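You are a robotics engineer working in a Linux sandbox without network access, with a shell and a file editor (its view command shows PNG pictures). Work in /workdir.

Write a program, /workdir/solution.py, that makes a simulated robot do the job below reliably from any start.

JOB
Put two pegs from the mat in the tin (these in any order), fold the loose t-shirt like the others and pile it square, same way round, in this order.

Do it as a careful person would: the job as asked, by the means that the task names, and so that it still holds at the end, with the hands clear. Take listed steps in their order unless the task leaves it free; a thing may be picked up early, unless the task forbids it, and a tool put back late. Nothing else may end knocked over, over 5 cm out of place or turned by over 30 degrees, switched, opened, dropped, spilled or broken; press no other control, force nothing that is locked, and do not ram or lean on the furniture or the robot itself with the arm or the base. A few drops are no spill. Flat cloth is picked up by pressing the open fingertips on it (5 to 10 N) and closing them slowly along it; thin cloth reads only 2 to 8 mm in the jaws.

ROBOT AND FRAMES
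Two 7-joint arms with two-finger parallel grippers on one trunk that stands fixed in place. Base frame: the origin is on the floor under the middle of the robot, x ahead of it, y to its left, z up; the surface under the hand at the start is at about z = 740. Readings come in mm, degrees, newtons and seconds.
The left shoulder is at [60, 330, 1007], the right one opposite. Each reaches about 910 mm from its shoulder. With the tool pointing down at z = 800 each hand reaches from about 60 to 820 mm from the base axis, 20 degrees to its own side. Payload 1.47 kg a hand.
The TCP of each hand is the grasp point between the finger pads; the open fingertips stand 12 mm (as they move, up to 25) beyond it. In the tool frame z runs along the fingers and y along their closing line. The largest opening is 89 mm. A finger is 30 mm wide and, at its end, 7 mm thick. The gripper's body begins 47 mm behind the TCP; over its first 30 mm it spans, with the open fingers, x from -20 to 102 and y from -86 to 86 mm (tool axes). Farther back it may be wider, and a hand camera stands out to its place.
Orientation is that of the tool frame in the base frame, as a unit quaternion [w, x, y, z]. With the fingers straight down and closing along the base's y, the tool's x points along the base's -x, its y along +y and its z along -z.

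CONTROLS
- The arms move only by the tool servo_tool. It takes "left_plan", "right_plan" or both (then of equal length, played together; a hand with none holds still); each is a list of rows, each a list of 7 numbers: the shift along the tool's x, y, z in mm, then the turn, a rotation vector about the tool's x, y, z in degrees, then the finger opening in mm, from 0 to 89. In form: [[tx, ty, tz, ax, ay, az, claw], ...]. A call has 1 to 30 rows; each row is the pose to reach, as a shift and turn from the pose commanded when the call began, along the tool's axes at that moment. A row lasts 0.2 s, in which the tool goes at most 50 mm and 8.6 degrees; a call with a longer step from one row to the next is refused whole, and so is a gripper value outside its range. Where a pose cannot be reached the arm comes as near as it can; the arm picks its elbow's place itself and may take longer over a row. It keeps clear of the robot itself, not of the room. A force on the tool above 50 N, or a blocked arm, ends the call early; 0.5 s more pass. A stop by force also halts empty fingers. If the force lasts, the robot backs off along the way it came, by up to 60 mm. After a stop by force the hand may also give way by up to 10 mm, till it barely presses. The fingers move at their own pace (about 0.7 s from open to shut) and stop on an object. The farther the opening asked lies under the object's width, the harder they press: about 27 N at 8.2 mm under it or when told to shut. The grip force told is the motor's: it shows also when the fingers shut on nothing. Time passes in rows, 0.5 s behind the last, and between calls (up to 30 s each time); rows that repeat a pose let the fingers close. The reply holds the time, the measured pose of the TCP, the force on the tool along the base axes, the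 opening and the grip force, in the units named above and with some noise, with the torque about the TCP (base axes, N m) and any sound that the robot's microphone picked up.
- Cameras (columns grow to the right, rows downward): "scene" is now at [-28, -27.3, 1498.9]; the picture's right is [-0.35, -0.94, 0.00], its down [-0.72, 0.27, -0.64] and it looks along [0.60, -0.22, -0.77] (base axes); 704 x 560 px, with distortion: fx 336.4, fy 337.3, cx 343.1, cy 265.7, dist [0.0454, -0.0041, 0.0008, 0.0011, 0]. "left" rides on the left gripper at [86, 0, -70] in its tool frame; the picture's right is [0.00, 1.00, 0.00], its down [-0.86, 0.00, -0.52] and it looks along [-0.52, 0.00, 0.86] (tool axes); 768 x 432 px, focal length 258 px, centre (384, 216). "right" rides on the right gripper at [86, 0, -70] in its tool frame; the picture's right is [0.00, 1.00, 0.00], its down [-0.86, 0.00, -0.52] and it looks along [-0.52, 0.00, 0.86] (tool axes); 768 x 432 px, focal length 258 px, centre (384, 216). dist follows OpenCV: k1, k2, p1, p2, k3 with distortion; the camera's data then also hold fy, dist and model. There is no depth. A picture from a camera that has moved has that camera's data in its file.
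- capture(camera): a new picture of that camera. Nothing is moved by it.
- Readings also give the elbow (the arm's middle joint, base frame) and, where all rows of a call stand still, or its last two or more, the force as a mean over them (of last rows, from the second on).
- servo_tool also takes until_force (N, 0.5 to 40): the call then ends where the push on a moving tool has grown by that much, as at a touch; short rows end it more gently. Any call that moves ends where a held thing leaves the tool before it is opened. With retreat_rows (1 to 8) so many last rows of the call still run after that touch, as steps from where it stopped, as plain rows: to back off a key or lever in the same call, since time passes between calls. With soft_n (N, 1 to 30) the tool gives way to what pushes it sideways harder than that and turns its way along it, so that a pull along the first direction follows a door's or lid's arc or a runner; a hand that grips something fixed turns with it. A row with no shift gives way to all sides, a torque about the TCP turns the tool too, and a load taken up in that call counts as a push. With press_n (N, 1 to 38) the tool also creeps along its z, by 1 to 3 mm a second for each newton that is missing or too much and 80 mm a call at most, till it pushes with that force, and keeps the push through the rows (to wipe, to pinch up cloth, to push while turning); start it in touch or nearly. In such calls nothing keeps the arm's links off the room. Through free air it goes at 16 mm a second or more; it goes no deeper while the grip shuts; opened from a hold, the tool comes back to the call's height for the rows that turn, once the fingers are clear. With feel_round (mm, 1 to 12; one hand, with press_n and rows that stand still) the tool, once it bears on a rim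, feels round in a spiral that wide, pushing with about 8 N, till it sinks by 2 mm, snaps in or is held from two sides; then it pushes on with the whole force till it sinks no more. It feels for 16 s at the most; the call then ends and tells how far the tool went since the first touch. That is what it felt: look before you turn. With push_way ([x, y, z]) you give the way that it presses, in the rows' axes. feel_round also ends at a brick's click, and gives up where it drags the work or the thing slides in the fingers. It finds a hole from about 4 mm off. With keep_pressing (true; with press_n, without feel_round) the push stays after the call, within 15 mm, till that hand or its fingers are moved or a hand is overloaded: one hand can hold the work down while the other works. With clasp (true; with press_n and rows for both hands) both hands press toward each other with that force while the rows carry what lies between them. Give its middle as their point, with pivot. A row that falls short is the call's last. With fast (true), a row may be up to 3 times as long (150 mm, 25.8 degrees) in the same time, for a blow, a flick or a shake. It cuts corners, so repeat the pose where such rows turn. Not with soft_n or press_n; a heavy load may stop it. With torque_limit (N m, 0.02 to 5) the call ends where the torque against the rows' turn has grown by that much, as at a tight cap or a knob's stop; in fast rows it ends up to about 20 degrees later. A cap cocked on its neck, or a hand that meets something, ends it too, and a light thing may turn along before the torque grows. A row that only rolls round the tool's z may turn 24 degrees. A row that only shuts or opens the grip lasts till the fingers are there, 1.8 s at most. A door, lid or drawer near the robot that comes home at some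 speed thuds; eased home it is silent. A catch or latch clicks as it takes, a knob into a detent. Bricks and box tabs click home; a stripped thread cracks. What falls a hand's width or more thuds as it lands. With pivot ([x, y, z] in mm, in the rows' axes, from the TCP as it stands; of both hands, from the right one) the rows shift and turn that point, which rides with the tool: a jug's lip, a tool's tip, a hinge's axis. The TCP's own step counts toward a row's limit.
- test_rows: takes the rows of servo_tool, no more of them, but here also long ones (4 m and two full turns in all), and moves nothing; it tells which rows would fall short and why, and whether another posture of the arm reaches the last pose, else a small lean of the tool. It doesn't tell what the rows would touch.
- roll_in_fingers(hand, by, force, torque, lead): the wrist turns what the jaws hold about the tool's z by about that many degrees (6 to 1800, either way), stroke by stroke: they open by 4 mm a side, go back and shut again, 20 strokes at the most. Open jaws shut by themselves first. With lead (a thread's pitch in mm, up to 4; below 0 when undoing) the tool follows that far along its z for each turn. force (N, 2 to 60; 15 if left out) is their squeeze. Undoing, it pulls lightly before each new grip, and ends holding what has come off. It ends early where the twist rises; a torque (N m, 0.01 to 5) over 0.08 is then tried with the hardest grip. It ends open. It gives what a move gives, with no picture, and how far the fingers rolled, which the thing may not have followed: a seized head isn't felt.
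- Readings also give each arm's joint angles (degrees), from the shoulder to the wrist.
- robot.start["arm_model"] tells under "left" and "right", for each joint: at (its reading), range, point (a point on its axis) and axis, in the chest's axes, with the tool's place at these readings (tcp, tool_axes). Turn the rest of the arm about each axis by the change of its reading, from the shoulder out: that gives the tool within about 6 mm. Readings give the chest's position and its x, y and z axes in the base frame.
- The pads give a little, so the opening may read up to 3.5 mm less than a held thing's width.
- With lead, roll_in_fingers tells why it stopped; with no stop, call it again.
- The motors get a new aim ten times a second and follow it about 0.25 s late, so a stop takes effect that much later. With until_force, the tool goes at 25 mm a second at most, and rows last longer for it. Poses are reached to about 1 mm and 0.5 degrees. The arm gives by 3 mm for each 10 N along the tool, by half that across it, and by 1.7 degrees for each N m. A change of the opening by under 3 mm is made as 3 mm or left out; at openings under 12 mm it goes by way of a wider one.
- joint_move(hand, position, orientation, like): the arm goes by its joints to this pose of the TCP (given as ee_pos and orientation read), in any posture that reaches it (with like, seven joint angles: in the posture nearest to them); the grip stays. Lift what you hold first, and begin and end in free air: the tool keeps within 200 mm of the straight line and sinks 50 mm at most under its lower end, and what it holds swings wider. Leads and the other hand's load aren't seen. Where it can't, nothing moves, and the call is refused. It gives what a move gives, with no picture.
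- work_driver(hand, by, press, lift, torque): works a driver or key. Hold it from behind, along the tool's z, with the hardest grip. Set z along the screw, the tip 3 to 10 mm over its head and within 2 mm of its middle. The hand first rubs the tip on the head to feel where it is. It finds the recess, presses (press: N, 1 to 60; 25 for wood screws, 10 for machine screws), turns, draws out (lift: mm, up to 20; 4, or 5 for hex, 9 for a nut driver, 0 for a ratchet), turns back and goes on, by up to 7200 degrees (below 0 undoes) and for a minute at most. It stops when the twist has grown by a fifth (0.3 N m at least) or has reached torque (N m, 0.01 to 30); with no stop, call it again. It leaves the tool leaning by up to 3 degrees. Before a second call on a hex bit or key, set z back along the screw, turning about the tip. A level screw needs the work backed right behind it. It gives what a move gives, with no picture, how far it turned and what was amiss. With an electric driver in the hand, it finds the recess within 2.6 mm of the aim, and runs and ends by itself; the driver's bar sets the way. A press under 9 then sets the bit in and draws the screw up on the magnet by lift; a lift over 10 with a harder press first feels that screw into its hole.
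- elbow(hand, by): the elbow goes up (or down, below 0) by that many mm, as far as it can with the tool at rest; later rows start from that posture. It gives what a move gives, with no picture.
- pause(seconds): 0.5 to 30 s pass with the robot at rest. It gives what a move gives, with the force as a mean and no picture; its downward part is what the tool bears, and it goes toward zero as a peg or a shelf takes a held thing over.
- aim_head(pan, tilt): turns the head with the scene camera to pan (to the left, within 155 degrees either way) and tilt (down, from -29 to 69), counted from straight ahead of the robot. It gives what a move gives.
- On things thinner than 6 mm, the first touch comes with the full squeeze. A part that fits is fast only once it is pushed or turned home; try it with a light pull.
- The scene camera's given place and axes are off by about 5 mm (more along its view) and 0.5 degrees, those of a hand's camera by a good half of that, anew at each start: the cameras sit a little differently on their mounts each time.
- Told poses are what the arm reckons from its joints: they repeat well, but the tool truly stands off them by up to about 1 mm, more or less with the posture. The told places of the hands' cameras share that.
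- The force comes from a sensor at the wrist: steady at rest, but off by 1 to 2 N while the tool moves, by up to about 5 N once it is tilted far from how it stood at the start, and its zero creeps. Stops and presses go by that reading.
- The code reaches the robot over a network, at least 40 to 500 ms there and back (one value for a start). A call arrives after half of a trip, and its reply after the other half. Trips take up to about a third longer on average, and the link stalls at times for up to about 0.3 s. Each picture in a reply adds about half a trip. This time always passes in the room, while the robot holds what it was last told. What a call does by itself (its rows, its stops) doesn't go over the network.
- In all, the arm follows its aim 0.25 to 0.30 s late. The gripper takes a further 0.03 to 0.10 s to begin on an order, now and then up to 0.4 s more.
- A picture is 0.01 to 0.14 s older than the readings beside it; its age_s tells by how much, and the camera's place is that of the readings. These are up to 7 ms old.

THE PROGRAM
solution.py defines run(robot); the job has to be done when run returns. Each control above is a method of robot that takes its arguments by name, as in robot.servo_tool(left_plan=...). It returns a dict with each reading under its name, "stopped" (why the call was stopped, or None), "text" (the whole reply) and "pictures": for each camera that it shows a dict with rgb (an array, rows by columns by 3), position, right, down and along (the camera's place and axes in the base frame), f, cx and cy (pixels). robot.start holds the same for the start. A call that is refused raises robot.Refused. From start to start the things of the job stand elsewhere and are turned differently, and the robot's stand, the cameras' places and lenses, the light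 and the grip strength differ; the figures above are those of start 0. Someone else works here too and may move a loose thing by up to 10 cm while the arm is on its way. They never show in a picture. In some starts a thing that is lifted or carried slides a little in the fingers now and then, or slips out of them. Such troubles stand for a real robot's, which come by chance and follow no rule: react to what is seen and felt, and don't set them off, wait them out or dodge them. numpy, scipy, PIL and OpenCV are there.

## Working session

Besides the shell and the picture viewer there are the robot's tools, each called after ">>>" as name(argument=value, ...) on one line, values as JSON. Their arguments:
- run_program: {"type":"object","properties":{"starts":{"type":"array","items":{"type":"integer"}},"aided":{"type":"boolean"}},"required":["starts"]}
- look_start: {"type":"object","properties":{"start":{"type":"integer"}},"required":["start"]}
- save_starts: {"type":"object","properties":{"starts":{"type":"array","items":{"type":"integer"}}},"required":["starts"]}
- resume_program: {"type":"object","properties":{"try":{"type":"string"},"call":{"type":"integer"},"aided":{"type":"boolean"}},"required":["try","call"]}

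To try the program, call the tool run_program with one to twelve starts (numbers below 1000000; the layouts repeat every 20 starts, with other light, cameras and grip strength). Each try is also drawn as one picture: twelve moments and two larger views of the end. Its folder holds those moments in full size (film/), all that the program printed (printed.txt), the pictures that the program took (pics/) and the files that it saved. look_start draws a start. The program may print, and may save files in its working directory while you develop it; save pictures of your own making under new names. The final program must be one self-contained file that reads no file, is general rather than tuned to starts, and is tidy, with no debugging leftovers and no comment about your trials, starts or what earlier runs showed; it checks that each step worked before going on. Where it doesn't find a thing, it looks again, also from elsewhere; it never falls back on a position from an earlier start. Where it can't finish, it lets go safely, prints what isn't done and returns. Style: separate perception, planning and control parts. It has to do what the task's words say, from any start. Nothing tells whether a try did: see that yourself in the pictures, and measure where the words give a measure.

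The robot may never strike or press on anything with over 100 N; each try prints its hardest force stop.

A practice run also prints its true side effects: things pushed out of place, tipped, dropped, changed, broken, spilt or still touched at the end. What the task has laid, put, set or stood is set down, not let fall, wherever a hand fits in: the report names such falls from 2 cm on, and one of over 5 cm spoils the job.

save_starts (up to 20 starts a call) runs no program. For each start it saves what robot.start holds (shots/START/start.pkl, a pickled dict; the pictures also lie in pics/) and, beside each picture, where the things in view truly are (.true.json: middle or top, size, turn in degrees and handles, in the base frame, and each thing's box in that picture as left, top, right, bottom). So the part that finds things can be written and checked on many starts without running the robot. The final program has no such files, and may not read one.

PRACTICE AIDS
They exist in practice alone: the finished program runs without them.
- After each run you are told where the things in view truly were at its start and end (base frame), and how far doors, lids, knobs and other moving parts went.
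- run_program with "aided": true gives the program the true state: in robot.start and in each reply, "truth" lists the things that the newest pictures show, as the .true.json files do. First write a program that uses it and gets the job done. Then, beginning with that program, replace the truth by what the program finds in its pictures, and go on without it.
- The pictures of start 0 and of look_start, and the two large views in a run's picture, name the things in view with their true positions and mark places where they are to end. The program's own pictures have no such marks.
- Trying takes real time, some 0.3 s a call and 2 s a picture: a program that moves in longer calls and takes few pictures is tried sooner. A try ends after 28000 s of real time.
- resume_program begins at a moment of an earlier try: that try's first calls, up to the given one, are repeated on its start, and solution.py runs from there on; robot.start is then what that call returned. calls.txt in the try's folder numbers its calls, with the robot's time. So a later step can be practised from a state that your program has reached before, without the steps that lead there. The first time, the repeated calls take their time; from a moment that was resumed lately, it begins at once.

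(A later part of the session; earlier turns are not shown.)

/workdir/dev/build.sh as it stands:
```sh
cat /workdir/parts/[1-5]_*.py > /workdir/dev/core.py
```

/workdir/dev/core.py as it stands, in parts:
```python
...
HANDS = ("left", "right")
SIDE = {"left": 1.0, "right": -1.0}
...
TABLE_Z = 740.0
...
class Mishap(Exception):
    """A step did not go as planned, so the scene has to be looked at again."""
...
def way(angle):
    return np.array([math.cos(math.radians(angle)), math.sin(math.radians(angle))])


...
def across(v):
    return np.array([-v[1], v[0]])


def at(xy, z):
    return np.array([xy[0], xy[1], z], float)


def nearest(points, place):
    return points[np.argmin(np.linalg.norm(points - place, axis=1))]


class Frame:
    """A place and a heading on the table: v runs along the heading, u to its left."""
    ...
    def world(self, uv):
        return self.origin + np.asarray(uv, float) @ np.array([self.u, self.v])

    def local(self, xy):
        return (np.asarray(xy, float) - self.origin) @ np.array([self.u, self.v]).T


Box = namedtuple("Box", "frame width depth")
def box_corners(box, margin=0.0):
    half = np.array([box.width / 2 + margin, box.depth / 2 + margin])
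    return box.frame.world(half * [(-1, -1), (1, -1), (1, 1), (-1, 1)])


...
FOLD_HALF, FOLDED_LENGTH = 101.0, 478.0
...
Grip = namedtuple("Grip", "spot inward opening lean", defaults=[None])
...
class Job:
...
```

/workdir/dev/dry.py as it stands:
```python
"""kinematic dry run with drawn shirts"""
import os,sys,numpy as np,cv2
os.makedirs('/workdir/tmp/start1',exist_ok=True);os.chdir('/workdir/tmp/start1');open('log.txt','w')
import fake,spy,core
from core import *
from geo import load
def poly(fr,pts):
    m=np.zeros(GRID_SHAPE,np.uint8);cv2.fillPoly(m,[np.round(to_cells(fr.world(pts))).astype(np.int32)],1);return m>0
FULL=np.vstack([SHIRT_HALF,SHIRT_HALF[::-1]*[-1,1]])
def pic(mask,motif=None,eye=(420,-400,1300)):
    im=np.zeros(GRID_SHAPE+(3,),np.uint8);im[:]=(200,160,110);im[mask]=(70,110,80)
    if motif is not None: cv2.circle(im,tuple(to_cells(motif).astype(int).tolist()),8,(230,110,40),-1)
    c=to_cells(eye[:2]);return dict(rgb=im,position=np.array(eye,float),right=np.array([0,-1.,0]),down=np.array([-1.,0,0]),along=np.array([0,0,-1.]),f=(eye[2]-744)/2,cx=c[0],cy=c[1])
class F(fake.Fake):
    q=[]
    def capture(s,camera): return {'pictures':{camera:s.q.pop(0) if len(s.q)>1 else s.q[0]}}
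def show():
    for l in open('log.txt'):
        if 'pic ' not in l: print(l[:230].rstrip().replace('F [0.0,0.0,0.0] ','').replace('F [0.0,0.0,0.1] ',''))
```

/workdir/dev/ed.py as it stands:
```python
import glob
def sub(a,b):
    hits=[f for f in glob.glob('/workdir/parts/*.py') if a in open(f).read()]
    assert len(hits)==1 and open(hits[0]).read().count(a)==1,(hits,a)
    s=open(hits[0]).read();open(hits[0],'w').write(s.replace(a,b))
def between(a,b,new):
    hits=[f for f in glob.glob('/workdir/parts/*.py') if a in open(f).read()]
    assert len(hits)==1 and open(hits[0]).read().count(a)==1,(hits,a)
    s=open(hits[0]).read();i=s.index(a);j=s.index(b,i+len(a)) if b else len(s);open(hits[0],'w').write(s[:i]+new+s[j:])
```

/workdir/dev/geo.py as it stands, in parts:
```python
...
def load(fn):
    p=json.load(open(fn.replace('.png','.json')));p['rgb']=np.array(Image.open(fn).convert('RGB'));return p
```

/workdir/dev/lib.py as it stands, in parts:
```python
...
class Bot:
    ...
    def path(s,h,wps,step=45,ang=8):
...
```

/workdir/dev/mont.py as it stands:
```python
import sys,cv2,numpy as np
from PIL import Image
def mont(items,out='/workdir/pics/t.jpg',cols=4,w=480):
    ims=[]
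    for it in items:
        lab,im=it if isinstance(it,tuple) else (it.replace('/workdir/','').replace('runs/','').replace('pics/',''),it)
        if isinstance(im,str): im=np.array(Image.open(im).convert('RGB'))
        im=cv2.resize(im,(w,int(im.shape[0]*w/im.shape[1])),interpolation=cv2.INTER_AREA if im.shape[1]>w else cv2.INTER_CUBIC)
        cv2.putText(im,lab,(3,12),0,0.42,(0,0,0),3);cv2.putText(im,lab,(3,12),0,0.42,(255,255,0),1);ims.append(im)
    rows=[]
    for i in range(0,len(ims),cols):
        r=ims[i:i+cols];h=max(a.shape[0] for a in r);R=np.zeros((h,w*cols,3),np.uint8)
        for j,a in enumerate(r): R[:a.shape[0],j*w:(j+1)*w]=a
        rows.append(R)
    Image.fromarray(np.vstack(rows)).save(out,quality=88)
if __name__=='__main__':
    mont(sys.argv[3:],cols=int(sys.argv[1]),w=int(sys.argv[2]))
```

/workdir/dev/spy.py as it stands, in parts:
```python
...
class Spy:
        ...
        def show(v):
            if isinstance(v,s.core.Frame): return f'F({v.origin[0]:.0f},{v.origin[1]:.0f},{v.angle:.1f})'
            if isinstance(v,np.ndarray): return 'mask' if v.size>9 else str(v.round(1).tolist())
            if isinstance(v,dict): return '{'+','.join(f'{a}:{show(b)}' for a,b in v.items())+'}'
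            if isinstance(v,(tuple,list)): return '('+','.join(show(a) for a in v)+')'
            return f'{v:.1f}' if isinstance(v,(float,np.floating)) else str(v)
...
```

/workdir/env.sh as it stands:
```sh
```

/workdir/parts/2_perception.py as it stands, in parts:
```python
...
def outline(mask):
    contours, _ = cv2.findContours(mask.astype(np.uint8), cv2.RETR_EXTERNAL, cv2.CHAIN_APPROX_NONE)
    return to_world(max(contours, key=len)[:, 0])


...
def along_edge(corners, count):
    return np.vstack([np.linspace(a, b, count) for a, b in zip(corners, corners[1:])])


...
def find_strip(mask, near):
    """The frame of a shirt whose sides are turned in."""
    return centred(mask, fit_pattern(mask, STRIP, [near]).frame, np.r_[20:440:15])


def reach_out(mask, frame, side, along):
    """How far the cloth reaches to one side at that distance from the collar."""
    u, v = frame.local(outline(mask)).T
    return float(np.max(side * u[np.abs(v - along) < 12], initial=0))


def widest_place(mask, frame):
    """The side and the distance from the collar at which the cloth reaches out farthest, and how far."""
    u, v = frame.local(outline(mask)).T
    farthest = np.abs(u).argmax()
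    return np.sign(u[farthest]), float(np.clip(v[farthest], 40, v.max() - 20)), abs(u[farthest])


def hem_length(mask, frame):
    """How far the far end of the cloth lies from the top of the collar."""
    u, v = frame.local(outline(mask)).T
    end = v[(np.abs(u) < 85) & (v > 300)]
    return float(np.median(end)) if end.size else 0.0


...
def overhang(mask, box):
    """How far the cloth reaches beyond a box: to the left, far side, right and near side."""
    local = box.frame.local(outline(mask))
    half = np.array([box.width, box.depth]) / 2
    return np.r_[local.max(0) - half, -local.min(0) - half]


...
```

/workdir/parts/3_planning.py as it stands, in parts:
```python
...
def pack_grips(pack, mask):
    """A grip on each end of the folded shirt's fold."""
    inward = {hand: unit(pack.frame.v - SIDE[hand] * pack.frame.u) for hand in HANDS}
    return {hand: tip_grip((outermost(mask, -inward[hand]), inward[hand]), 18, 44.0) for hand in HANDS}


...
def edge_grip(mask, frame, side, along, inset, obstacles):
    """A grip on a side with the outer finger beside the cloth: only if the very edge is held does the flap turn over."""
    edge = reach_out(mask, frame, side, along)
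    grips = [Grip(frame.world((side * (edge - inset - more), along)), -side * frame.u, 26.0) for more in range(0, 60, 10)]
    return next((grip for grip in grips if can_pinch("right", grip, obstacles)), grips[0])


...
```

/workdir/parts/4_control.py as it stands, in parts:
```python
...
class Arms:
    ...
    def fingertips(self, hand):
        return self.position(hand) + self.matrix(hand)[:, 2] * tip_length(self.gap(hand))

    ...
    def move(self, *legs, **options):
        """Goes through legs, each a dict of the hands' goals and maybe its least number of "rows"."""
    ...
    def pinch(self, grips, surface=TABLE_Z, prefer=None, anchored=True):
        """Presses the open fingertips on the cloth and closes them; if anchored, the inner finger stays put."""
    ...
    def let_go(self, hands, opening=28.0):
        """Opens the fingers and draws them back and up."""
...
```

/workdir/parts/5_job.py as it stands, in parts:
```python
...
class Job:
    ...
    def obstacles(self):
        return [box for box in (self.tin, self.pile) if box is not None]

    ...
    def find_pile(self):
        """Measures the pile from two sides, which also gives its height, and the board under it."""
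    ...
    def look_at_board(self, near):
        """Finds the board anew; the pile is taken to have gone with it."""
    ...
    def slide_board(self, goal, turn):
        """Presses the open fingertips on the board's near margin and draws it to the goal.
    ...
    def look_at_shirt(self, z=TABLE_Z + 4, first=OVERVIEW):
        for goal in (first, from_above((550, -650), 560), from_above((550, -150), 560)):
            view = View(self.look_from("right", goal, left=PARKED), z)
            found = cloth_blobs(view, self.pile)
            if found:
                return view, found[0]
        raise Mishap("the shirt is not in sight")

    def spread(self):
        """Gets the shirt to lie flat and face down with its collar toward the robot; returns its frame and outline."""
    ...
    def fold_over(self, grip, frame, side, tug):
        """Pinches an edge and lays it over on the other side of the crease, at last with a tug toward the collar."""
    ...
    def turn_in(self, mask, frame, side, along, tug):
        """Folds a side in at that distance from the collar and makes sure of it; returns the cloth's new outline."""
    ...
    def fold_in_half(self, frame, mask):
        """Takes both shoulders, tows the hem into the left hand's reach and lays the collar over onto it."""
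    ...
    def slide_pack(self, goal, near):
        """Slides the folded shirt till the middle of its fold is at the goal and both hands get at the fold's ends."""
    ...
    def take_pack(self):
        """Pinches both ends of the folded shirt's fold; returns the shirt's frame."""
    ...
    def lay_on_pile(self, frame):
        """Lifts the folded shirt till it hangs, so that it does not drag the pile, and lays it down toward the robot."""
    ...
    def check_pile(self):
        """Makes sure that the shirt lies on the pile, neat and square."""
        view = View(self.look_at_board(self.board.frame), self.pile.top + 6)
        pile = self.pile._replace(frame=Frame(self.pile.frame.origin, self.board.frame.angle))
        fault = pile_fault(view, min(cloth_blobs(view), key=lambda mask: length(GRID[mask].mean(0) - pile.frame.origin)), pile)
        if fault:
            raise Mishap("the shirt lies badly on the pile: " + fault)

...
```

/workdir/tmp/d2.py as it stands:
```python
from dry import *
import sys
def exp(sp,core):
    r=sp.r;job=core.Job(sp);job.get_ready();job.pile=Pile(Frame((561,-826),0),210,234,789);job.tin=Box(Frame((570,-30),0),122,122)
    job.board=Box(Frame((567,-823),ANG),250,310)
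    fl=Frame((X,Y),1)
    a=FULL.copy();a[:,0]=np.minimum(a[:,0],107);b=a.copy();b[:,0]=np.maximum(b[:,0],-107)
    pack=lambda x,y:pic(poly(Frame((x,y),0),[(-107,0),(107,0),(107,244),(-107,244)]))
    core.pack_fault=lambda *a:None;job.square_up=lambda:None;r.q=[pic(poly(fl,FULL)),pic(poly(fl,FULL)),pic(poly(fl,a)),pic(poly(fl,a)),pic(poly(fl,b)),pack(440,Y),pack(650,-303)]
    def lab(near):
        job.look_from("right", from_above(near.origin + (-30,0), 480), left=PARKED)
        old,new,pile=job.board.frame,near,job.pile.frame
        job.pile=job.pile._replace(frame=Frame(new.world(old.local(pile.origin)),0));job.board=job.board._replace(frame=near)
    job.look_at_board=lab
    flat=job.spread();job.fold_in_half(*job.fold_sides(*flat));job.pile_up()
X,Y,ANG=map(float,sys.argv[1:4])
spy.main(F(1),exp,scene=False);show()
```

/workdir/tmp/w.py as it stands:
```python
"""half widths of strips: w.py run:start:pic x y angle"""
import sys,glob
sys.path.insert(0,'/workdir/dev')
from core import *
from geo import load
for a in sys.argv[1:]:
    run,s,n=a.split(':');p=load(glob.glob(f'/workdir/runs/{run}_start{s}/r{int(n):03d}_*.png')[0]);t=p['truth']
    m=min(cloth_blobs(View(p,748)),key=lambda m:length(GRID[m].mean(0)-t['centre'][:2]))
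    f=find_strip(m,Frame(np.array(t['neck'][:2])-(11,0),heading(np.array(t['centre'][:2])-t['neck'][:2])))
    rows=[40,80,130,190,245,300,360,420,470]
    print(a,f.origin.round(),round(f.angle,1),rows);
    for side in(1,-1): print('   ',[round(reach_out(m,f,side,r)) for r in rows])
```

View /workdir/pics/t.jpg

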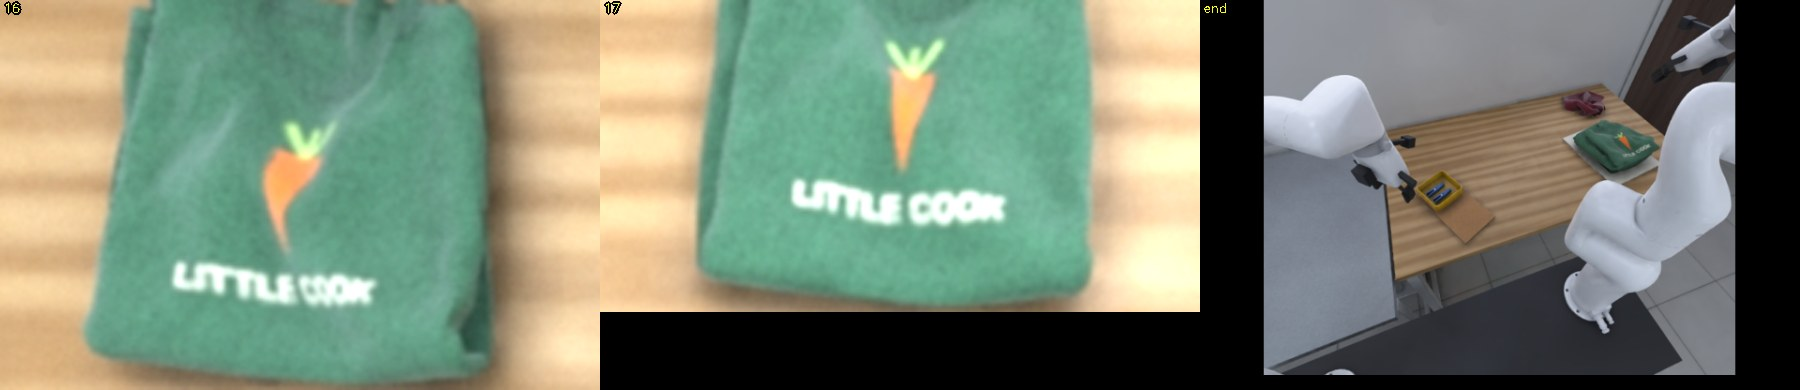

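```bash
cd /workdir; . ./env.sh; ls runs/018_start67 runs/018_start72 | grep 'look_at_pack.png' | tr '\n' ' '; python3 tmp/v2.py 3 500 018:64:r031 $(for s in 67 72; do echo 018:$s:$(ls runs/018_start$s | grep look_at_pack.png | head -1 | cut -c1-4); done) ; awk '/widest_place/,/look_at_pack/' runs/021_start64/log.txt | sed 's/ q \[[^]]*\]//g' | cut -c1-260; python3 - <<'E'
import json
for n in ('s012_fold_in_half','s013_fold_in_half'):
    print(json.load(open(f'/workdir/runs/021_start64/{n}.json'))['truth'])
E
```

```text
r034_look_at_pack.png r035_look_at_pack.png r039_look_at_pack.png r035_look_at_pack.png r036_look_at_pack.png r039_look_at_pack.png [354|197.3|c38]   = widest_place (-1.0,294.0,114.0)
[354|197.3|c38]   = shoulder_grips {left:([314.4, -250.3],[0.9, -0.5],26.0,[-5.5, -10.7]),right:([308.6, -398.0],[0.9, 0.4],26.0,[-4.7, 11.0])}
[358|200.9|c39] pinch.pinch 6 fast l [314,-253,844] gap 26.0 F [0.0,-0.1,0.2]; r [307,-393,844] gap 26.0 F [-0.1,-0.2,-0.3]; 
[367|203.2|c40] pinch.pinch 3 l [312,-253,775] gap 26.0 F [-0.1,-0.2,0.4]; r [308,-395,774] gap 26.0 F [0.0,0.1,-0.3]; 
[388|206.1|c41] pinch.press 7 press_n l [325,-261,769] gap 2.3 F [-1.0,1.2,6.4]; 
[413|209.0|c42] pinch.press 7 press_n r [320,-392,769] gap 2.3 F [-1.0,-0.7,6.8]; 
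[413|209.0|c42]   = left_reach 660.0
[435|211.6|c43] fold_in_half 5 l [231,-252,781] gap 2.3 F [0.2,0.2,0.2]; r [230,-392,783] gap 2.3 F [0.0,0.2,-0.2]; 
[479|216.9|c45] fold_in_half 15 l [652,-262,786] gap 2.3 F [0.2,0.6,1.2]; r [656,-408,791] gap 2.3 F [0.2,0.3,0.3]; 
[499|219.5|c47] fold_in_half.let_go 3 l [635,-231,844] gap 22.4 F [0.1,1.0,0.8]; r [655,-425,862] gap 22.4 F [0.0,0.3,-0.5]; 
[504|222.2|c48] look_at_pack.look_at_shirt 9 fast l [402,91,1001] gap 88.9 F [-0.1,0.5,0.3]; r [522,-326,1076] gap 88.9 F [-0.7,-0.3,-0.6]; 
{'name': 'green t-shirt', 'centre': [432.0, -321.0, 747.0], 'corners': [[249.0, -223.0, 757.0], [235.0, -413.0, 762.0], [684.0, -423.0, 754.0], [693.0, -231.0, 744.0]], 'top_z': 780.0, 'own_corners': [[671.0, -284.0, 751.0], [668.0, -365.0, 757.0], [298.0, -339.0, 759.0], [279.0, -263.0, 753.0]], 'lies_open': 0.56, 'neck': [215.0, -320.0, 744.0]}
{'name': 'green t-shirt', 'centre': [571.0, -327.0, 754.0], 'corners': [[477.0, -212.0, 767.0], [463.0, -434.0, 759.0], [684.0, -425.0, 752.0], [694.0, -232.0, 745.0]], 'top_z': 785.0, 'own_corners': [[672.0, -286.0, 748.0], [669.0, -367.0, 755.0], [533.0, -341.0, 749.0], [543.0, -285.0, 752.0]], 'lies_open': 0.29, 'neck': [643.0, -341.0, 765.0]}
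```

View /workdir/pics/t.jpg

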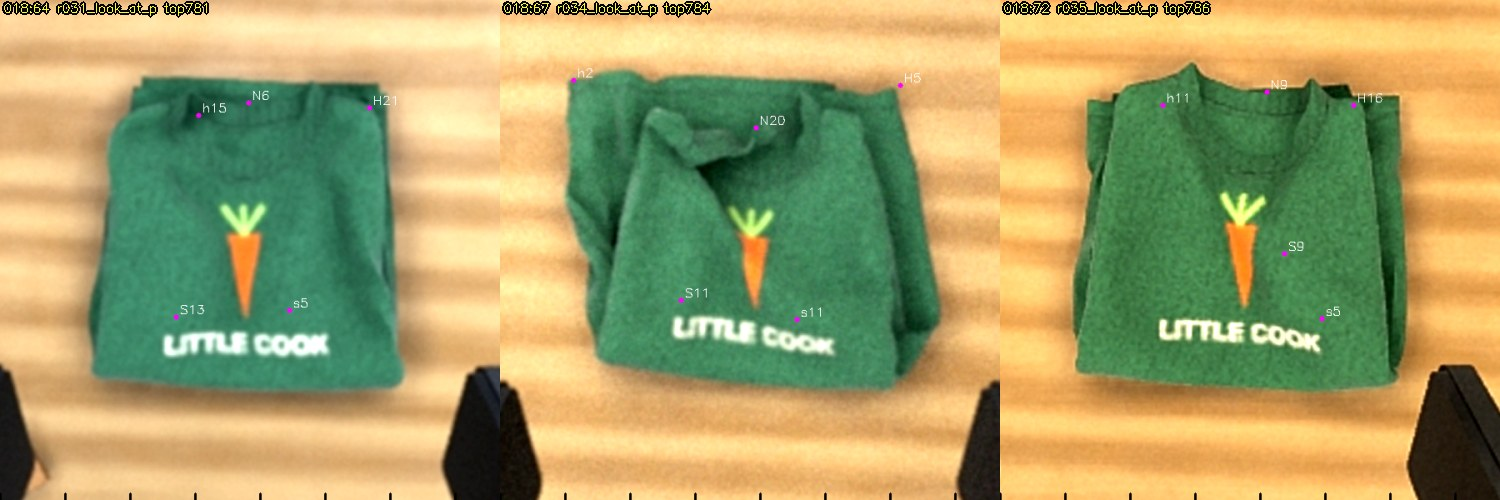

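```bash
cd /workdir; . ./env.sh
cat > tmp/exp.py <<'E'
import numpy as np
def exp(spy,core):
    job=core.Job(spy)
    job.find_pile()
    frame,mask=job.spread()
    hem=core.hem_length(mask,frame)
    for side,back,along,tug in((1,58,172,15),(-1,80,185,22)):
        core.FOLD_HALF=97.
        mask=job.turn_in(mask,frame,side,hem-back,0)
        core.FOLD_HALF=96.
        mask=job.turn_in(mask,frame,side,along,tug)
E
```

```text
(no output)
```

>>> resume_program(try="018_start64", call=66, aided=true)

```text
start 64: the program ran to its end; ended at 201 s after 38 calls; force stops 0; side effects: none; picture: runs/022_start64/film.png
truly, at the start (base frame, mm): peg middle [388.0, -92.0, 756.0], turned -72.0 degrees; tin top [537.0, -11.0, 752.0], turned -61.0 degrees; peg middle [441.0, -64.0, 756.0], turned -47.0 degrees; green t-shirt middle [506.0, -385.0, 775.0], its own corners (two of the hem, then the upper outer ends) [[587.0, -390.0, 742.0], [511.0, -408.0, 741.0], [489.0, -287.0, 741.0], [567.0, -458.0, 743.0]], the middle of its top edge [415.0, -332.0, 741.0], 17% lying open; tin middle [537.0, -11.0, 768.0], turned -61.0 degrees; mat middle [476.0, -45.0, 744.0], turned -61.0 degrees
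truly, at the end (base frame, mm): peg middle [555.0, -17.0, 760.0], turned -64.0 degrees; tin top [540.0, -31.0, 752.0], turned -63.0 degrees; peg middle [521.0, -35.0, 760.0], turned -64.0 degrees; green t-shirt middle [520.0, -332.0, 748.0], its own corners (two of the hem, then the upper outer ends) [[769.0, -309.0, 755.0], [754.0, -367.0, 758.0], [378.0, -367.0, 762.0], [375.0, -275.0, 753.0]], the middle of its top edge [303.0, -322.0, 742.0], 52% lying open; tin middle [540.0, -31.0, 768.0], turned -63.0 degrees; mat middle [476.0, -58.0, 744.0], turned -63.0 degrees
```

```bash
cd /workdir; . ./env.sh; grep -E "edge_grip|press|PRINT|Trace|Error|Mishap" runs/022_start64/log.txt | sed 's/ q \[[^]]*\]//g' | cut -c1-200 | tail -18; python3 tmp/w.py 022:64:11; python3 tmp/v2.py 4 450 '022:64:turn_in'
```

```text
[15|139.9|c6]   = edge_grip ([723.2, -170.8],[-0.0, -1.0],26.0,None)
[58|148.5|c9] pinch.press 7 press_n r [724,-180,766] gap 2.3 F [-0.6,1.2,6.1]; 
[128|158.2|c14]   = edge_grip ([466.6, -151.3],[-0.0, -1.0],26.0,None)
[165|164.5|c17] pinch.press 7 press_n r [467,-164,770] gap 2.1 F [-0.7,0.2,2.1]; 
[214|171.3|c22]   = edge_grip ([690.4, -503.2],[0.0, 1.0],26.0,None)
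[247|179.8|c25] pinch.press 7 press_n r [691,-491,768] gap 2.9 F [-0.4,-1.7,5.2]; 
[292|186.9|c30]   = edge_grip ([468.5, -497.3],[0.0, 1.0],26.0,None)
[330|193.6|c33] pinch.press 7 press_n r [470,-485,768] gap 2.3 F [-0.4,-1.2,6.4]; 
022:64:11 [ 289. -325.] -0.9 [40, 80, 130, 190, 245, 300, 360, 420, 470]
    [94, 99, 101, 106, 107, 104, 97, 92, 90]
    [112, 110, 99, 98, 101, 100, 99, 100, 98]
```

View /workdir/pics/t.jpg

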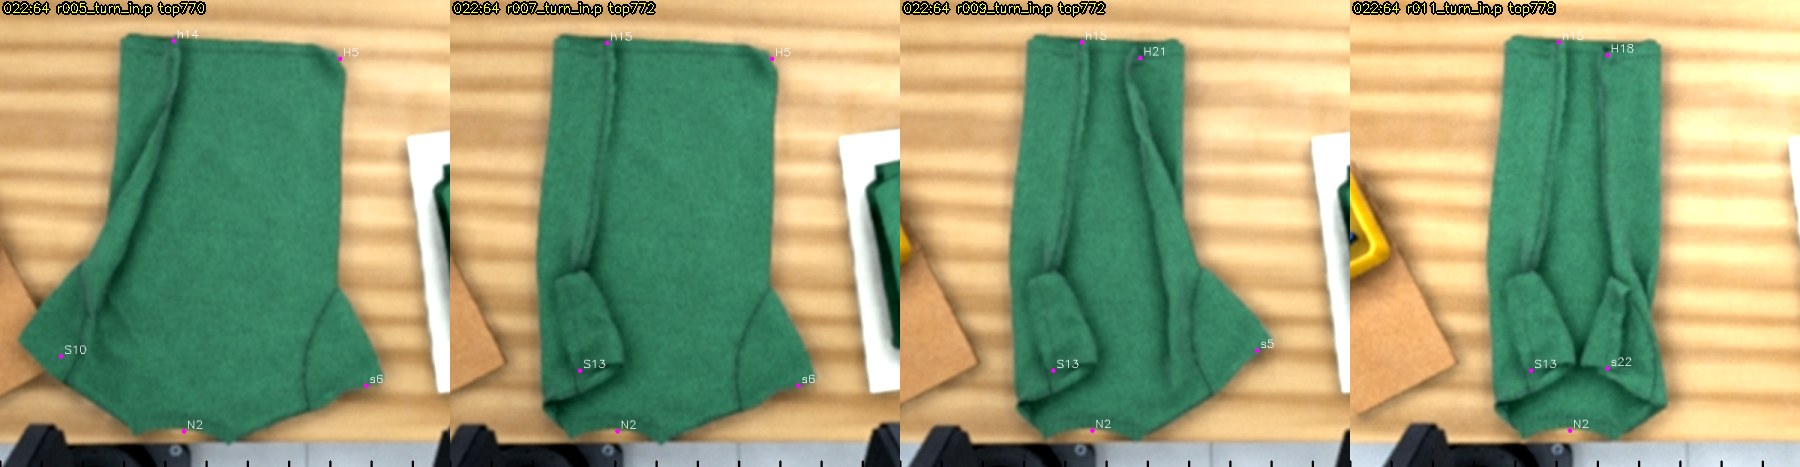

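```bash
cd /workdir; . ./env.sh; python3 - <<'E'
import json,glob,numpy as np,sys
sys.path.insert(0,'dev')
from core import *
for n in range(20):
    th={}
    for f in glob.glob(f'shots/{n}/pics/*.true.json'):
        for t in json.load(open(f))['things']:
            if 'centre' in t: th.setdefault(t['name'],t)
    m,t=th['mat'],th['tin'];b=[v for k,v in th.items() if 'board' in k]
    box=Box(Frame(m['centre'][:2],m['yaw']),m['size'][1],m['size'][0]);c=box_corners(box)
    tb=Box(Frame(t['centre'][:2],t['yaw']),t['size'][1],t['size'][0])
    bb=Box(Frame(b[0]['centre'][:2],b[0]['yaw']),b[0]['size'][1],b[0]['size'][0]) if b else None
    print(n,m['size'],'tin in mat',box.frame.local(t['centre'][:2]).round(),'tin edge',round(box_corners(tb)[:,1].min()),'mat right corners',c[np.argsort(c[:,1])[:2]].round().tolist(),'board left',bb and box_corners(bb)[np.argsort(-box_corners(bb)[:,1])[:2]].round().tolist())
E
```

```text
0 [140.0, 280.0, 8.0] tin in mat [70. -1.] tin edge -90 mat right corners [[413.0, -106.0], [692.0, -96.0]] board left None
1 [140.0, 280.0, 8.0] tin in mat [70. -0.] tin edge -126 mat right corners [[585.0, -139.0], [325.0, -34.0]] board left None
2 [140.0, 280.0, 8.0] tin in mat [70. -0.] tin edge -166 mat right corners [[420.0, -184.0], [699.0, -170.0]] board left None
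3 [140.0, 280.0, 8.0] tin in mat [70.  1.] tin edge -78 mat right corners [[653.0, -89.0], [376.0, -54.0]] board left None
4 [140.0, 280.0, 8.0] tin in mat [70. -0.] tin edge -93 mat right corners [[387.0, -174.0], [320.0, -52.0]] board left None
5 [140.0, 280.0, 8.0] tin in mat [69. -0.] tin edge -50 mat right corners [[622.0, -61.0], [343.0, -37.0]] board left None
6 [140.0, 280.0, 8.0] tin in mat [69.  0.] tin edge -118 mat right corners [[407.0, -146.0], [684.0, -111.0]] board left None
7 [140.0, 280.0, 8.0] tin in mat [71. -0.] tin edge -36 mat right corners [[402.0, -67.0], [679.0, -28.0]] board left None
8 [140.0, 280.0, 8.0] tin in mat [70.  0.] tin edge -32 mat right corners [[390.0, -42.0], [670.0, -42.0]] board left None
9 [140.0, 280.0, 8.0] tin in mat [70.  0.] tin edge -168 mat right corners [[630.0, -181.0], [365.0, -90.0]] board left [[352.0, -624.0], [660.0, -657.0]]
10 [140.0, 280.0, 8.0] tin in mat [70.  0.] tin edge -71 mat right corners [[371.0, -94.0], [650.0, -70.0]] board left None
11 [140.0, 280.0, 8.0] tin in mat [70.  1.] tin edge -139 mat right corners [[621.0, -149.0], [342.0, -139.0]] board left [[621.0, -625.0], [326.0, -721.0]]
12 [140.0, 280.0, 8.0] tin in mat [70.  0.] tin edge -83 mat right corners [[354.0, -118.0], [630.0, -70.0]] board left None
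13 [140.0, 280.0, 8.0] tin in mat [70.  0.] tin edge -171 mat right corners [[382.0, -183.0], [662.0, -179.0]] board left [[418.0, -637.0], [728.0, -643.0]]
14 [140.0, 280.0, 8.0] tin in mat [71. -0.] tin edge -58 mat right corners [[436.0, -102.0], [709.0, -39.0]] board left None
15 [140.0, 280.0, 8.0] tin in mat [70. -0.] tin edge -94 mat right corners [[607.0, -107.0], [338.0, -30.0]] board left None
16 [140.0, 280.0, 8.0] tin in mat [69.  1.] tin edge -85 mat right corners [[680.0, -95.0], [401.0, -85.0]] board left None
17 [140.0, 280.0, 8.0] tin in mat [70.  0.] tin edge -125 mat right corners [[438.0, -174.0], [708.0, -101.0]] board left None
18 [140.0, 280.0, 8.0] tin in mat [70.  0.] tin edge -127 mat right corners [[625.0, -138.0], [345.0, -118.0]] board left [[318.0, -621.0], [628.0, -631.0]]
19 [140.0, 280.0, 8.0] tin in mat [69. -0.] tin edge -92 mat right corners [[641.0, -103.0], [362.0, -74.0]] board left None
```

```bash
cd /workdir; . ./env.sh; python3 - <<'E'
from ed import sub,between
sub("FOLD_HALF, FOLDED_LENGTH = 101.0, 478.0","STRIP_HALF, FOLDED_LENGTH = 102.0, 478.0")
sub('''Grip = namedtuple("Grip", "spot inward opening lean", defaults=[None])
''','''Grip = namedtuple("Grip", "spot inward opening lean", defaults=[None])

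# A side is taken `along` from the collar and `inset` from its edge, and laid over a crease that far from the middle.
# A last tug toward the collar tightens the side seam, which draws the cloth between the grips in.
SideFold = namedtuple("SideFold", "along inset crease tug")
''')
between('    def fold_over(self, grip, frame, side, tug):','    def slide_cloth','''    def fold_over(self, grip, frame, side, fold):
        """Pinches an edge and lays it over on the other side of the crease."""
        arms = self.arms
        self.pinch({"right": grip})
        u, v = frame.local(arms.fingertips("right")[:2])
        reach = max(side * u - fold.crease, 8.0)

        def over(share, z, lean, back=0.0):
            place = frame.world((u - side * 2 * reach * share, v - back))
            return {"right": dict(tips=at(place, TABLE_Z + z), wish=lean * side * frame.u), "rows": 2}

        arms.move(over(0.17, 10 + 0.35 * reach, 0), over(0.5, 12 + 0.55 * reach, 10),
                  over(0.85, 18 + 0.3 * reach, 25, 0.4 * fold.tug), over(1.0, 20, 38, fold.tug))
        arms.let_go(["right"], 22)

    def turn_in(self, mask, frame, side, fold):
        """Makes one fold of a side and makes sure of it; returns the cloth's new outline."""
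        for deeper in (0, 3, 7, 13):
            grip = edge_grip(mask, frame, side, fold.along, fold.inset + deeper, self.obstacles() + [self.board])
            try:
                self.fold_over(grip, frame, side, fold)
            except Mishap as mishap:
                print("Taking a side again:", mishap)
                self.arms.let_go(["right"])
            _, mask = self.look_at_shirt(TABLE_Z + 6)
            if reach_out(mask, frame, side, fold.along) < STRIP_HALF + 20:
                return mask
        raise Mishap("a side does not fold over")

    def fold_sides(self, frame, mask):
        """Turns in the ends of the hem, the sleeves, then whatever still stands out; returns the strip's frame and outline."""
        hem, sleeve = SideFold(hem_length(mask, frame) - 56, 5, 99, 0), SideFold(163, 18, 94, 18)
        for side in (1, -1):
            for fold in (hem, sleeve):
                mask = self.turn_in(mask, frame, side, fold)
        for repairs in range(4):
            frame = find_strip(mask, frame)
            side, along, reach = widest_place(mask, frame)
            if reach < STRIP_HALF + 16 + repairs:
                return frame, mask
            mask = self.turn_in(mask, frame, side, SideFold(along, 7, 88, 0))
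        raise Mishap("the sides do not stay folded")

''')
between('def pack_grips(pack, mask):','def left_reach','''def pack_grips(pack, mask):
    """A grip on the fold near each of its ends, with the outer finger beside the cloth so that both halves are held alike."""
    grips = {}
    for hand, side in SIDE.items():
        edge = nearest(outline(mask), pack.frame.world((side * (pack.width / 2 - 26), -pack.depth / 2)))
        inward = way(pack.frame.angle + 20 * side)
        grips[hand] = Grip(edge + 6 * inward, inward, 38.0, -12 * side * across(inward))
    return grips


''')
sub("self.pinch(pack_grips(pack, mask), surface=TABLE_Z + 8, anchored=False)","self.pinch(pack_grips(pack, mask), surface=TABLE_Z + 8, prefer={hand: SIDE[hand] * 90 for hand in HANDS})")
sub("along_edge([(96, 60), (108, 240), (100, 430)], 7)","along_edge([(96, 60), (105, 240), (98, 430)], 7)")
E
sh dev/build.sh; cd tmp; python3 d2.py 290 -345 -20 | grep -iE "reach|error|Trace|PRINT|pack_grips|lay_on|take_pack|pinch.press" | cut -c1-220 | tail -12
```

```text
[1|60.9|c43]   = left_reach 665.0
[1|69.9|c48]   = pack_grips {left:([651.6, -221.9],[0.9, 0.3],38.0,[4.1, -11.3]),right:([651.6, -386.1],[0.9, -0.3],38.0,[4.1, 11.3])}
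[1|77.8|c54]   = pack_grips {left:([651.6, -221.9],[0.9, 0.3],38.0,[4.1, -11.3]),right:([651.6, -386.1],[0.9, -0.3],38.0,[4.1, 11.3])}
[1|95.0|c65]   = pack_grips {left:([651.6, -221.9],[0.9, 0.3],38.0,[4.1, -11.3]),right:([651.6, -386.1],[0.9, -0.3],38.0,[4.1, 11.3])}
[2|102.7|c71]   = pack_grips {left:([651.6, -221.9],[0.9, 0.3],38.0,[4.1, -11.3]),right:([651.6, -386.1],[0.9, -0.3],38.0,[4.1, 11.3])}
[2|110.4|c77]   = pack_grips {left:([651.6, -221.9],[0.9, 0.3],38.0,[4.1, -11.3]),right:([651.6, -386.1],[0.9, -0.3],38.0,[4.1, 11.3])}
[2|110.4|c77]   = pack_grips {left:([651.6, -221.9],[0.9, 0.3],38.0,[4.1, -11.3]),right:([651.6, -386.1],[0.9, -0.3],38.0,[4.1, 11.3])}
[2|115.9|c80] pinch.press 7 press_n l [668,-211,783] gap 3 q [37,69,4,52,29,31,-54];
[2|118.0|c81] pinch.press 7 press_n r [671,-389,781] gap 3 q [-7,39,-2,94,18,46,89];
[2|121.5|c82] pile_up.lay_on_pile 14 l [530,-243,992] gap 3 q [54,42,-5,59,1,59,-19]; r [530,-417,992] gap 3 q [-15,-6,-2,123,21,55,81];
[2|124.8|c83] pile_up.lay_on_pile 13 l [357,-241,827] gap 3 q [73,30,-11,112,-23,10,16]; r [357,-420,827] gap 3 q [-24,-18,-7,165,50,36,38];
[2|126.1|c84] lay_on_pile.let_go 3 l [341,-224,892] gap 40.0 q [71,19,-7,116,-24,17,16]; r [340,-437,892] gap 40.0 q [-34,-31,-5,162,36,51,48];
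```

```bash
cd /workdir; . ./env.sh; cat > tmp/exp.py <<'E'
import numpy as np
def exp(spy,core):
    real=core.pack_fault
    def fault(view,mask,pack,pile):
        spy.log('  FAULT',real(view,mask,pack,pile),spy.show(pack),core.overhang(mask,pack).round())
    core.pack_fault=fault
    real2=core.pile_fault
    def fault2(view,mask,pile):
        spy.log('  PILE',real2(view,mask,pile),spy.show(pile),core.overhang(mask,pile).round(),spy.truth)
    core.pile_fault=fault2
    job=core.Job(spy)
    job.find_pile()
    job.fold_in_half(*job.fold_sides(*job.spread()))
    job.slide_pack(np.array([core.PACK_X,-325.]),(560,-325.))
    job.look_at_board(job.board.frame)
    job.slide_board(core.Frame((core.BOARD_X,-325.),0),0)
    job.lay_on_pile(job.take_pack())
    job.check_pile()
E
```

```text
(no output)
```

>>> resume_program(try="018_start64", call=66, aided=true)

```text
start 64: the program ran to its end; ended at 298 s after 86 calls; force stops 0; side effects: te board was pushed out of place; picture: runs/023_start64/film.png
truly, at the start (base frame, mm): peg middle [388.0, -92.0, 756.0], turned -72.0 degrees; tin top [537.0, -11.0, 752.0], turned -61.0 degrees; peg middle [441.0, -64.0, 756.0], turned -47.0 degrees; green t-shirt middle [506.0, -385.0, 775.0], its own corners (two of the hem, then the upper outer ends) [[587.0, -390.0, 742.0], [511.0, -408.0, 741.0], [489.0, -287.0, 741.0], [567.0, -458.0, 743.0]], the middle of its top edge [415.0, -332.0, 741.0], 17% lying open; tin middle [537.0, -11.0, 768.0], turned -61.0 degrees; mat middle [476.0, -45.0, 744.0], turned -61.0 degrees
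truly, at the end (base frame, mm): peg middle [554.0, 2.0, 760.0], turned -62.0 degrees; tin top [539.0, -12.0, 752.0], turned -61.0 degrees; peg middle [521.0, -17.0, 760.0], turned -62.0 degrees; green t-shirt middle [469.0, -322.0, 802.0], its own corners (two of the hem, then the upper outer ends) [[582.0, -288.0, 796.0], [583.0, -360.0, 799.0], [431.0, -343.0, 795.0], [499.0, -212.0, 803.0]], the middle of its top edge [582.0, -335.0, 796.0], 28% lying open; tin middle [539.0, -12.0, 768.0], turned -61.0 degrees; mat middle [477.0, -46.0, 744.0], turned -61.0 degrees; folded green t-shirt middle [462.0, -329.0, 779.0], turned -90.0 degrees; folded green t-shirt middle [470.0, -326.0, 758.0], turned -92.0 degrees; cream linen board middle [467.0, -327.0, 744.0], turned -91.0 degrees
```

```bash
cd /workdir; . ./env.sh; grep -E "find_strip|widest|FAULT|PILE|PRINT|Trace|Error|Mishap|lay_on|pinch.press" runs/023_start64/log.txt | sed 's/ q \[[^]]*\]//g' | cut -c1-420 | tail -18; python3 tmp/w.py 023:64:11; python3 tmp/v2.py 4 450 '023:64:r011|r014|r018|r02'; cp pics/t.jpg pics/t2.jpg; python3 - <<'E'
import sys;sys.path.insert(0,'/workdir/dev')
from mont import mont
from PIL import Image
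import numpy as np,glob
mont([(f[-20:],np.array(Image.open(f))[120:400,240:520]) for f in sorted(glob.glob('/workdir/runs/023_start64/s*lay_on*.png'))],cols=4,w=450)
Image.fromarray(np.vstack([np.array(Image.open('/workdir/pics/'+f)) for f in('t2.jpg','t.jpg')])).save('/workdir/pics/t.jpg')
E
```

```text
[190|162.3|c17] pinch.press 7 press_n r [460,-173,769] gap 0.0 F [-0.2,0.9,4.6]; 
[190|162.3|c17] PRINT Taking a side again: the right hand caught no cloth
[295|173.2|c23] pinch.press 7 press_n r [460,-185,769] gap 4.4 F [0.6,2.2,6.0]; 
[514|187.6|c31] pinch.press 7 press_n r [712,-495,768] gap 2.3 F [-0.9,-0.9,6.3]; 
[628|201.2|c39] pinch.press 7 press_n r [443,-507,769] gap 2.3 F [0.0,-1.8,5.8]; 
[705|208.2|c44]   = find_strip F(291,-316,-3.0)
[705|208.2|c44]   = widest_place (1.0,89.2,110.6)
[751|215.8|c47] pinch.press 7 press_n l [329,-253,770] gap 4.4 F [-1.7,0.7,6.9]; 
[796|218.6|c48] pinch.press 7 press_n r [318,-385,768] gap 2.3 F [-0.9,0.4,6.8]; 
[973|238.3|c57]   FAULT None (F(580,-332,-4.2),211.4,230.1) [7. 5. 4. 1.]
[1071|251.2|c63]   FAULT None (F(759,-333,-4.6),210.8,231.2) [7. 5. 5. 1.]
[1117|274.3|c75]   FAULT None (F(758,-333,-4.6),211.0,231.2) [7. 8. 5. 1.]
[1164|281.2|c78] pinch.press 7 press_n l [672,-229,774] gap 3.9 F [-1.0,-0.4,5.9]; 
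[1198|283.6|c79] pinch.press 7 press_n r [663,-407,774] gap 6.8 F [-2.3,2.6,6.0]; 
[1255|287.4|c80] lay_on_pile 15 l [540,-240,984] gap 3.6 F [0.2,-1.9,-0.3]; r [535,-413,985] gap 6.0 F [0.1,2.2,-1.2]; 
[1339|291.5|c82] lay_on_pile 13 l [368,-236,826] gap 3.6 F [1.9,-1.3,3.7]; r [363,-414,826] gap 5.2 F [1.7,1.6,4.6]; 
[1404|294.9|c84] lay_on_pile.let_go 3 l [351,-216,888] gap 39.5 F [0.3,0.5,0.0]; r [344,-429,888] gap 40.0 F [-0.8,-0.2,-1.1]; 
[1412|297.4|c86]   PILE None (F(460,-328,-0.4),204.4,226.4,785.0) [26. 27.  7.  2.] {'name': 'green t-shirt', 'centre': [469.0, -322.0, 802.0], 'corners': [[369.0, -216.0, 795.0], [361.0, -428.0, 801.0], [594.0, -423.0, 795.0], [586.0, -218.0, 787.0]], 'top_z': 831.0, 'own_corners': [[582.0, -288.0, 796.0], [583.0, -360.0, 799.0], [431.0, -343.0, 795.0], [499.0, -212.0, 803.0]], 'lies_open': 0.28, 'neck': [582.0, -33Traceback (most recent call last):
  File "/workdir/tmp/w.py", line 7, in <module>
    run,s,n=a.split(':');p=load(glob.glob(f'/workdir/runs/{run}_start{s}/r{int(n):03d}_*.png')[0]);t=p['truth']
                                ~~~~~~~~~~~~~~~~~~~~~~~~~~~~~~~~~~~~~~~~~~~~~~~~~~~~~~~~~~~~~~^^^
IndexError: list index out of range
```

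View /workdir/pics/t.jpg

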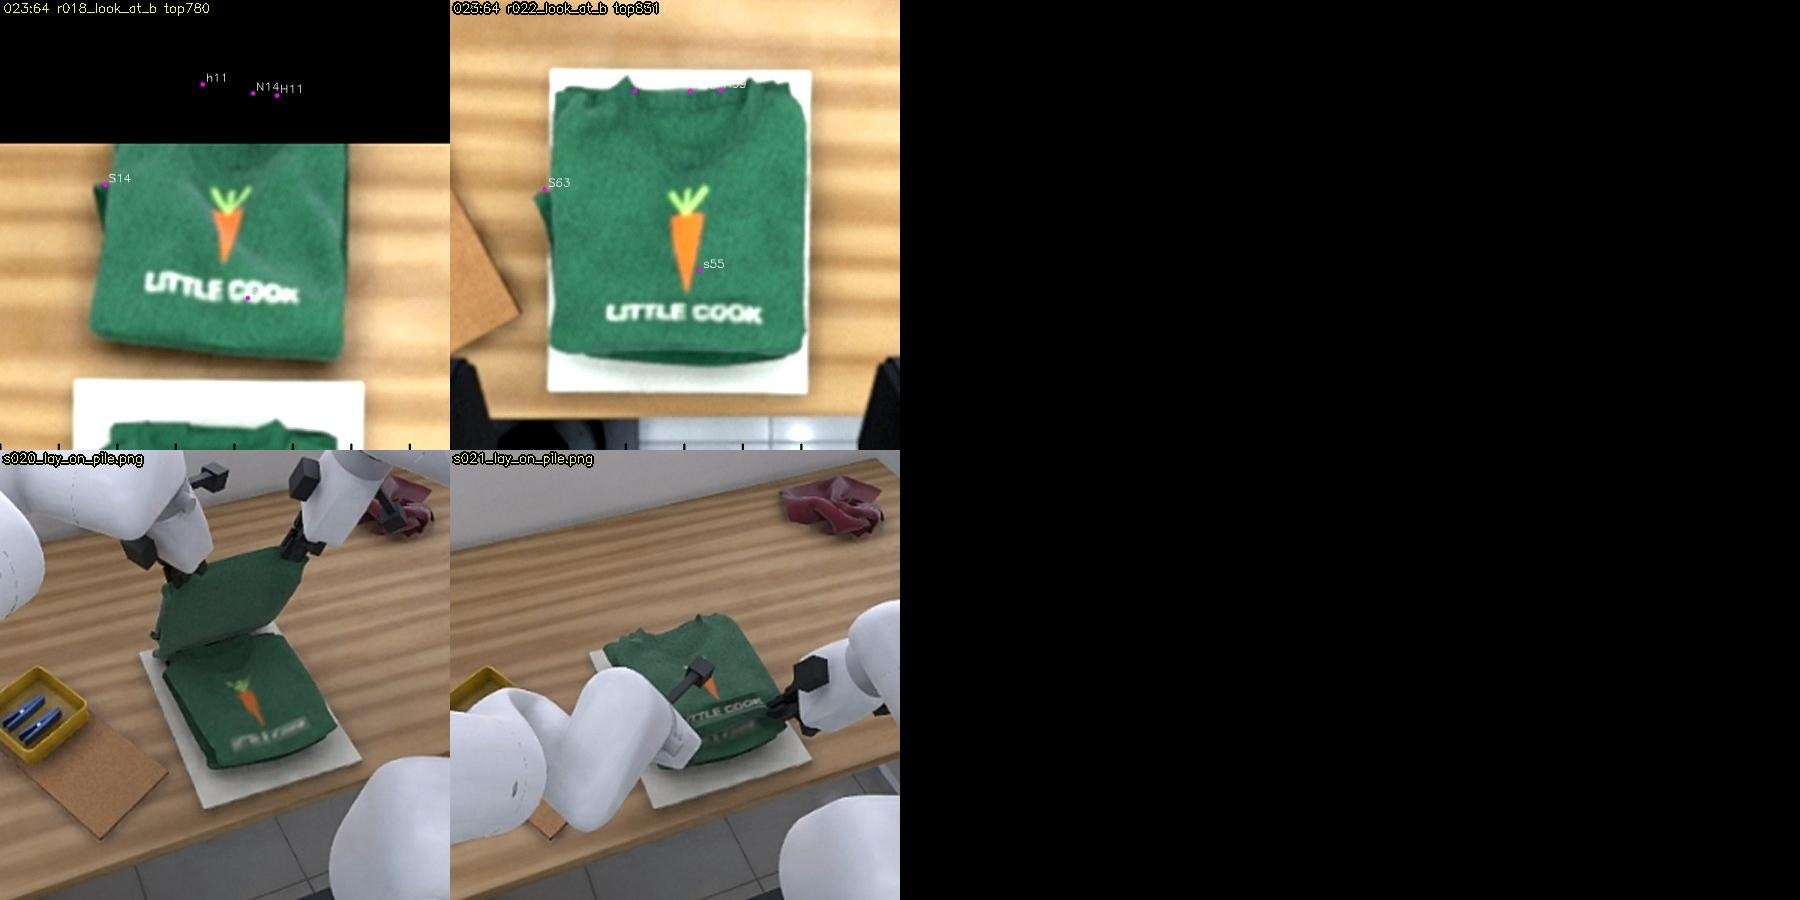

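```bash
cd /workdir; . ./env.sh; grep -E "edge_grip|pinch.p|fold_over" runs/023_start64/log.txt | sed 's/ q \[[^]]*\]//g' | cut -c1-160 | head -26;  python3 tmp/w.py 023:64:12; python3 tmp/v2.py 4 450 '023:64:spread|turn_in|r01[59]'
```

```text
[17|140.0|c6]   = edge_grip ([727.8, -170.9],[-0.0, -1.0],26.0,None)
[22|143.0|c7] pinch.pinch 5 fast r [728,-172,841] gap 26.5 F [0.2,0.3,-0.4]; 
[32|144.4|c8] pinch.pinch 3 r [729,-171,772] gap 26.5 F [-0.1,-0.1,-0.4]; 
[60|146.7|c9] pinch.press 7 press_n r [729,-182,766] gap 2.3 F [0.6,1.3,5.3]; 
[110|150.0|c10] turn_in.fold_over 8 r [723,-314,774] gap 2.3 F [-0.5,0.0,-0.5]; 
[137|152.4|c12] fold_over.let_go 3 r [721,-344,838] gap 22.4 F [-0.3,-0.1,-0.7]; 
[144|156.3|c14]   = edge_grip ([459.4, -160.5],[-0.0, -1.0],26.0,None)
[147|158.6|c15] pinch.pinch 4 fast r [459,-160,841] gap 25.5 F [0.2,0.5,-0.3]; 
[158|160.0|c16] pinch.pinch 3 r [461,-160,773] gap 26.0 F [0.2,0.0,2.4]; 
[190|162.3|c17] pinch.press 7 press_n r [460,-173,769] gap 0.0 F [-0.2,0.9,4.6]; 
[241|167.1|c20]   = edge_grip ([458.8, -173.6],[-0.0, -1.0],26.0,None)
[244|169.4|c21] pinch.pinch 4 fast r [459,-175,840] gap 25.5 F [0.1,0.3,0.0]; 
[254|170.9|c22] pinch.pinch 3 r [459,-174,772] gap 26.0 F [0.1,0.3,0.1]; 
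[295|173.2|c23] pinch.press 7 press_n r [460,-185,769] gap 4.4 F [0.6,2.2,6.0]; 
[373|176.3|c24] turn_in.fold_over 8 r [436,-295,777] gap 2.9 F [0.0,0.0,-0.7]; 
[436|178.5|c26] fold_over.let_go 3 r [434,-324,840] gap 21.6 F [-0.5,0.0,-0.9]; 
[450|180.5|c28]   = edge_grip ([711.4, -505.4],[0.0, 1.0],26.0,None)
[454|183.2|c29] pinch.pinch 5 fast r [713,-503,842] gap 25.5 F [0.1,0.0,-0.2]; 
[463|184.8|c30] pinch.pinch 3 r [711,-506,771] gap 25.5 F [-0.1,0.2,-0.1]; 
[514|187.6|c31] pinch.press 7 press_n r [712,-495,768] gap 2.3 F [-0.9,-0.9,6.3]; 
[565|190.3|c32] turn_in.fold_over 8 r [718,-364,775] gap 2.3 F [0.7,0.3,0.4]; 
[584|192.5|c34] fold_over.let_go 3 r [719,-334,838] gap 21.6 F [0.6,0.0,0.1]; 
[591|195.0|c36]   = edge_grip ([441.9, -518.6],[0.0, 1.0],26.0,None)
[595|197.5|c37] pinch.pinch 4 fast r [442,-520,842] gap 25.5 F [0.3,-0.1,-0.1]; 
[603|199.0|c38] pinch.pinch 3 r [441,-518,771] gap 25.5 F [0.2,0.2,0.8]; 
[628|201.2|c39] pinch.press 7 press_n r [443,-507,769] gap 2.3 F [0.0,-1.8,5.8]; 
023:64:12 [ 292. -316.] -3.0 [40, 80, 130, 190, 245, 300, 360, 420, 470]
    [99, 109, 101, 97, 104, 104, 101, 99, 97]
    [96, 100, 97, 104, 104, 103, 102, 99, 94]
```

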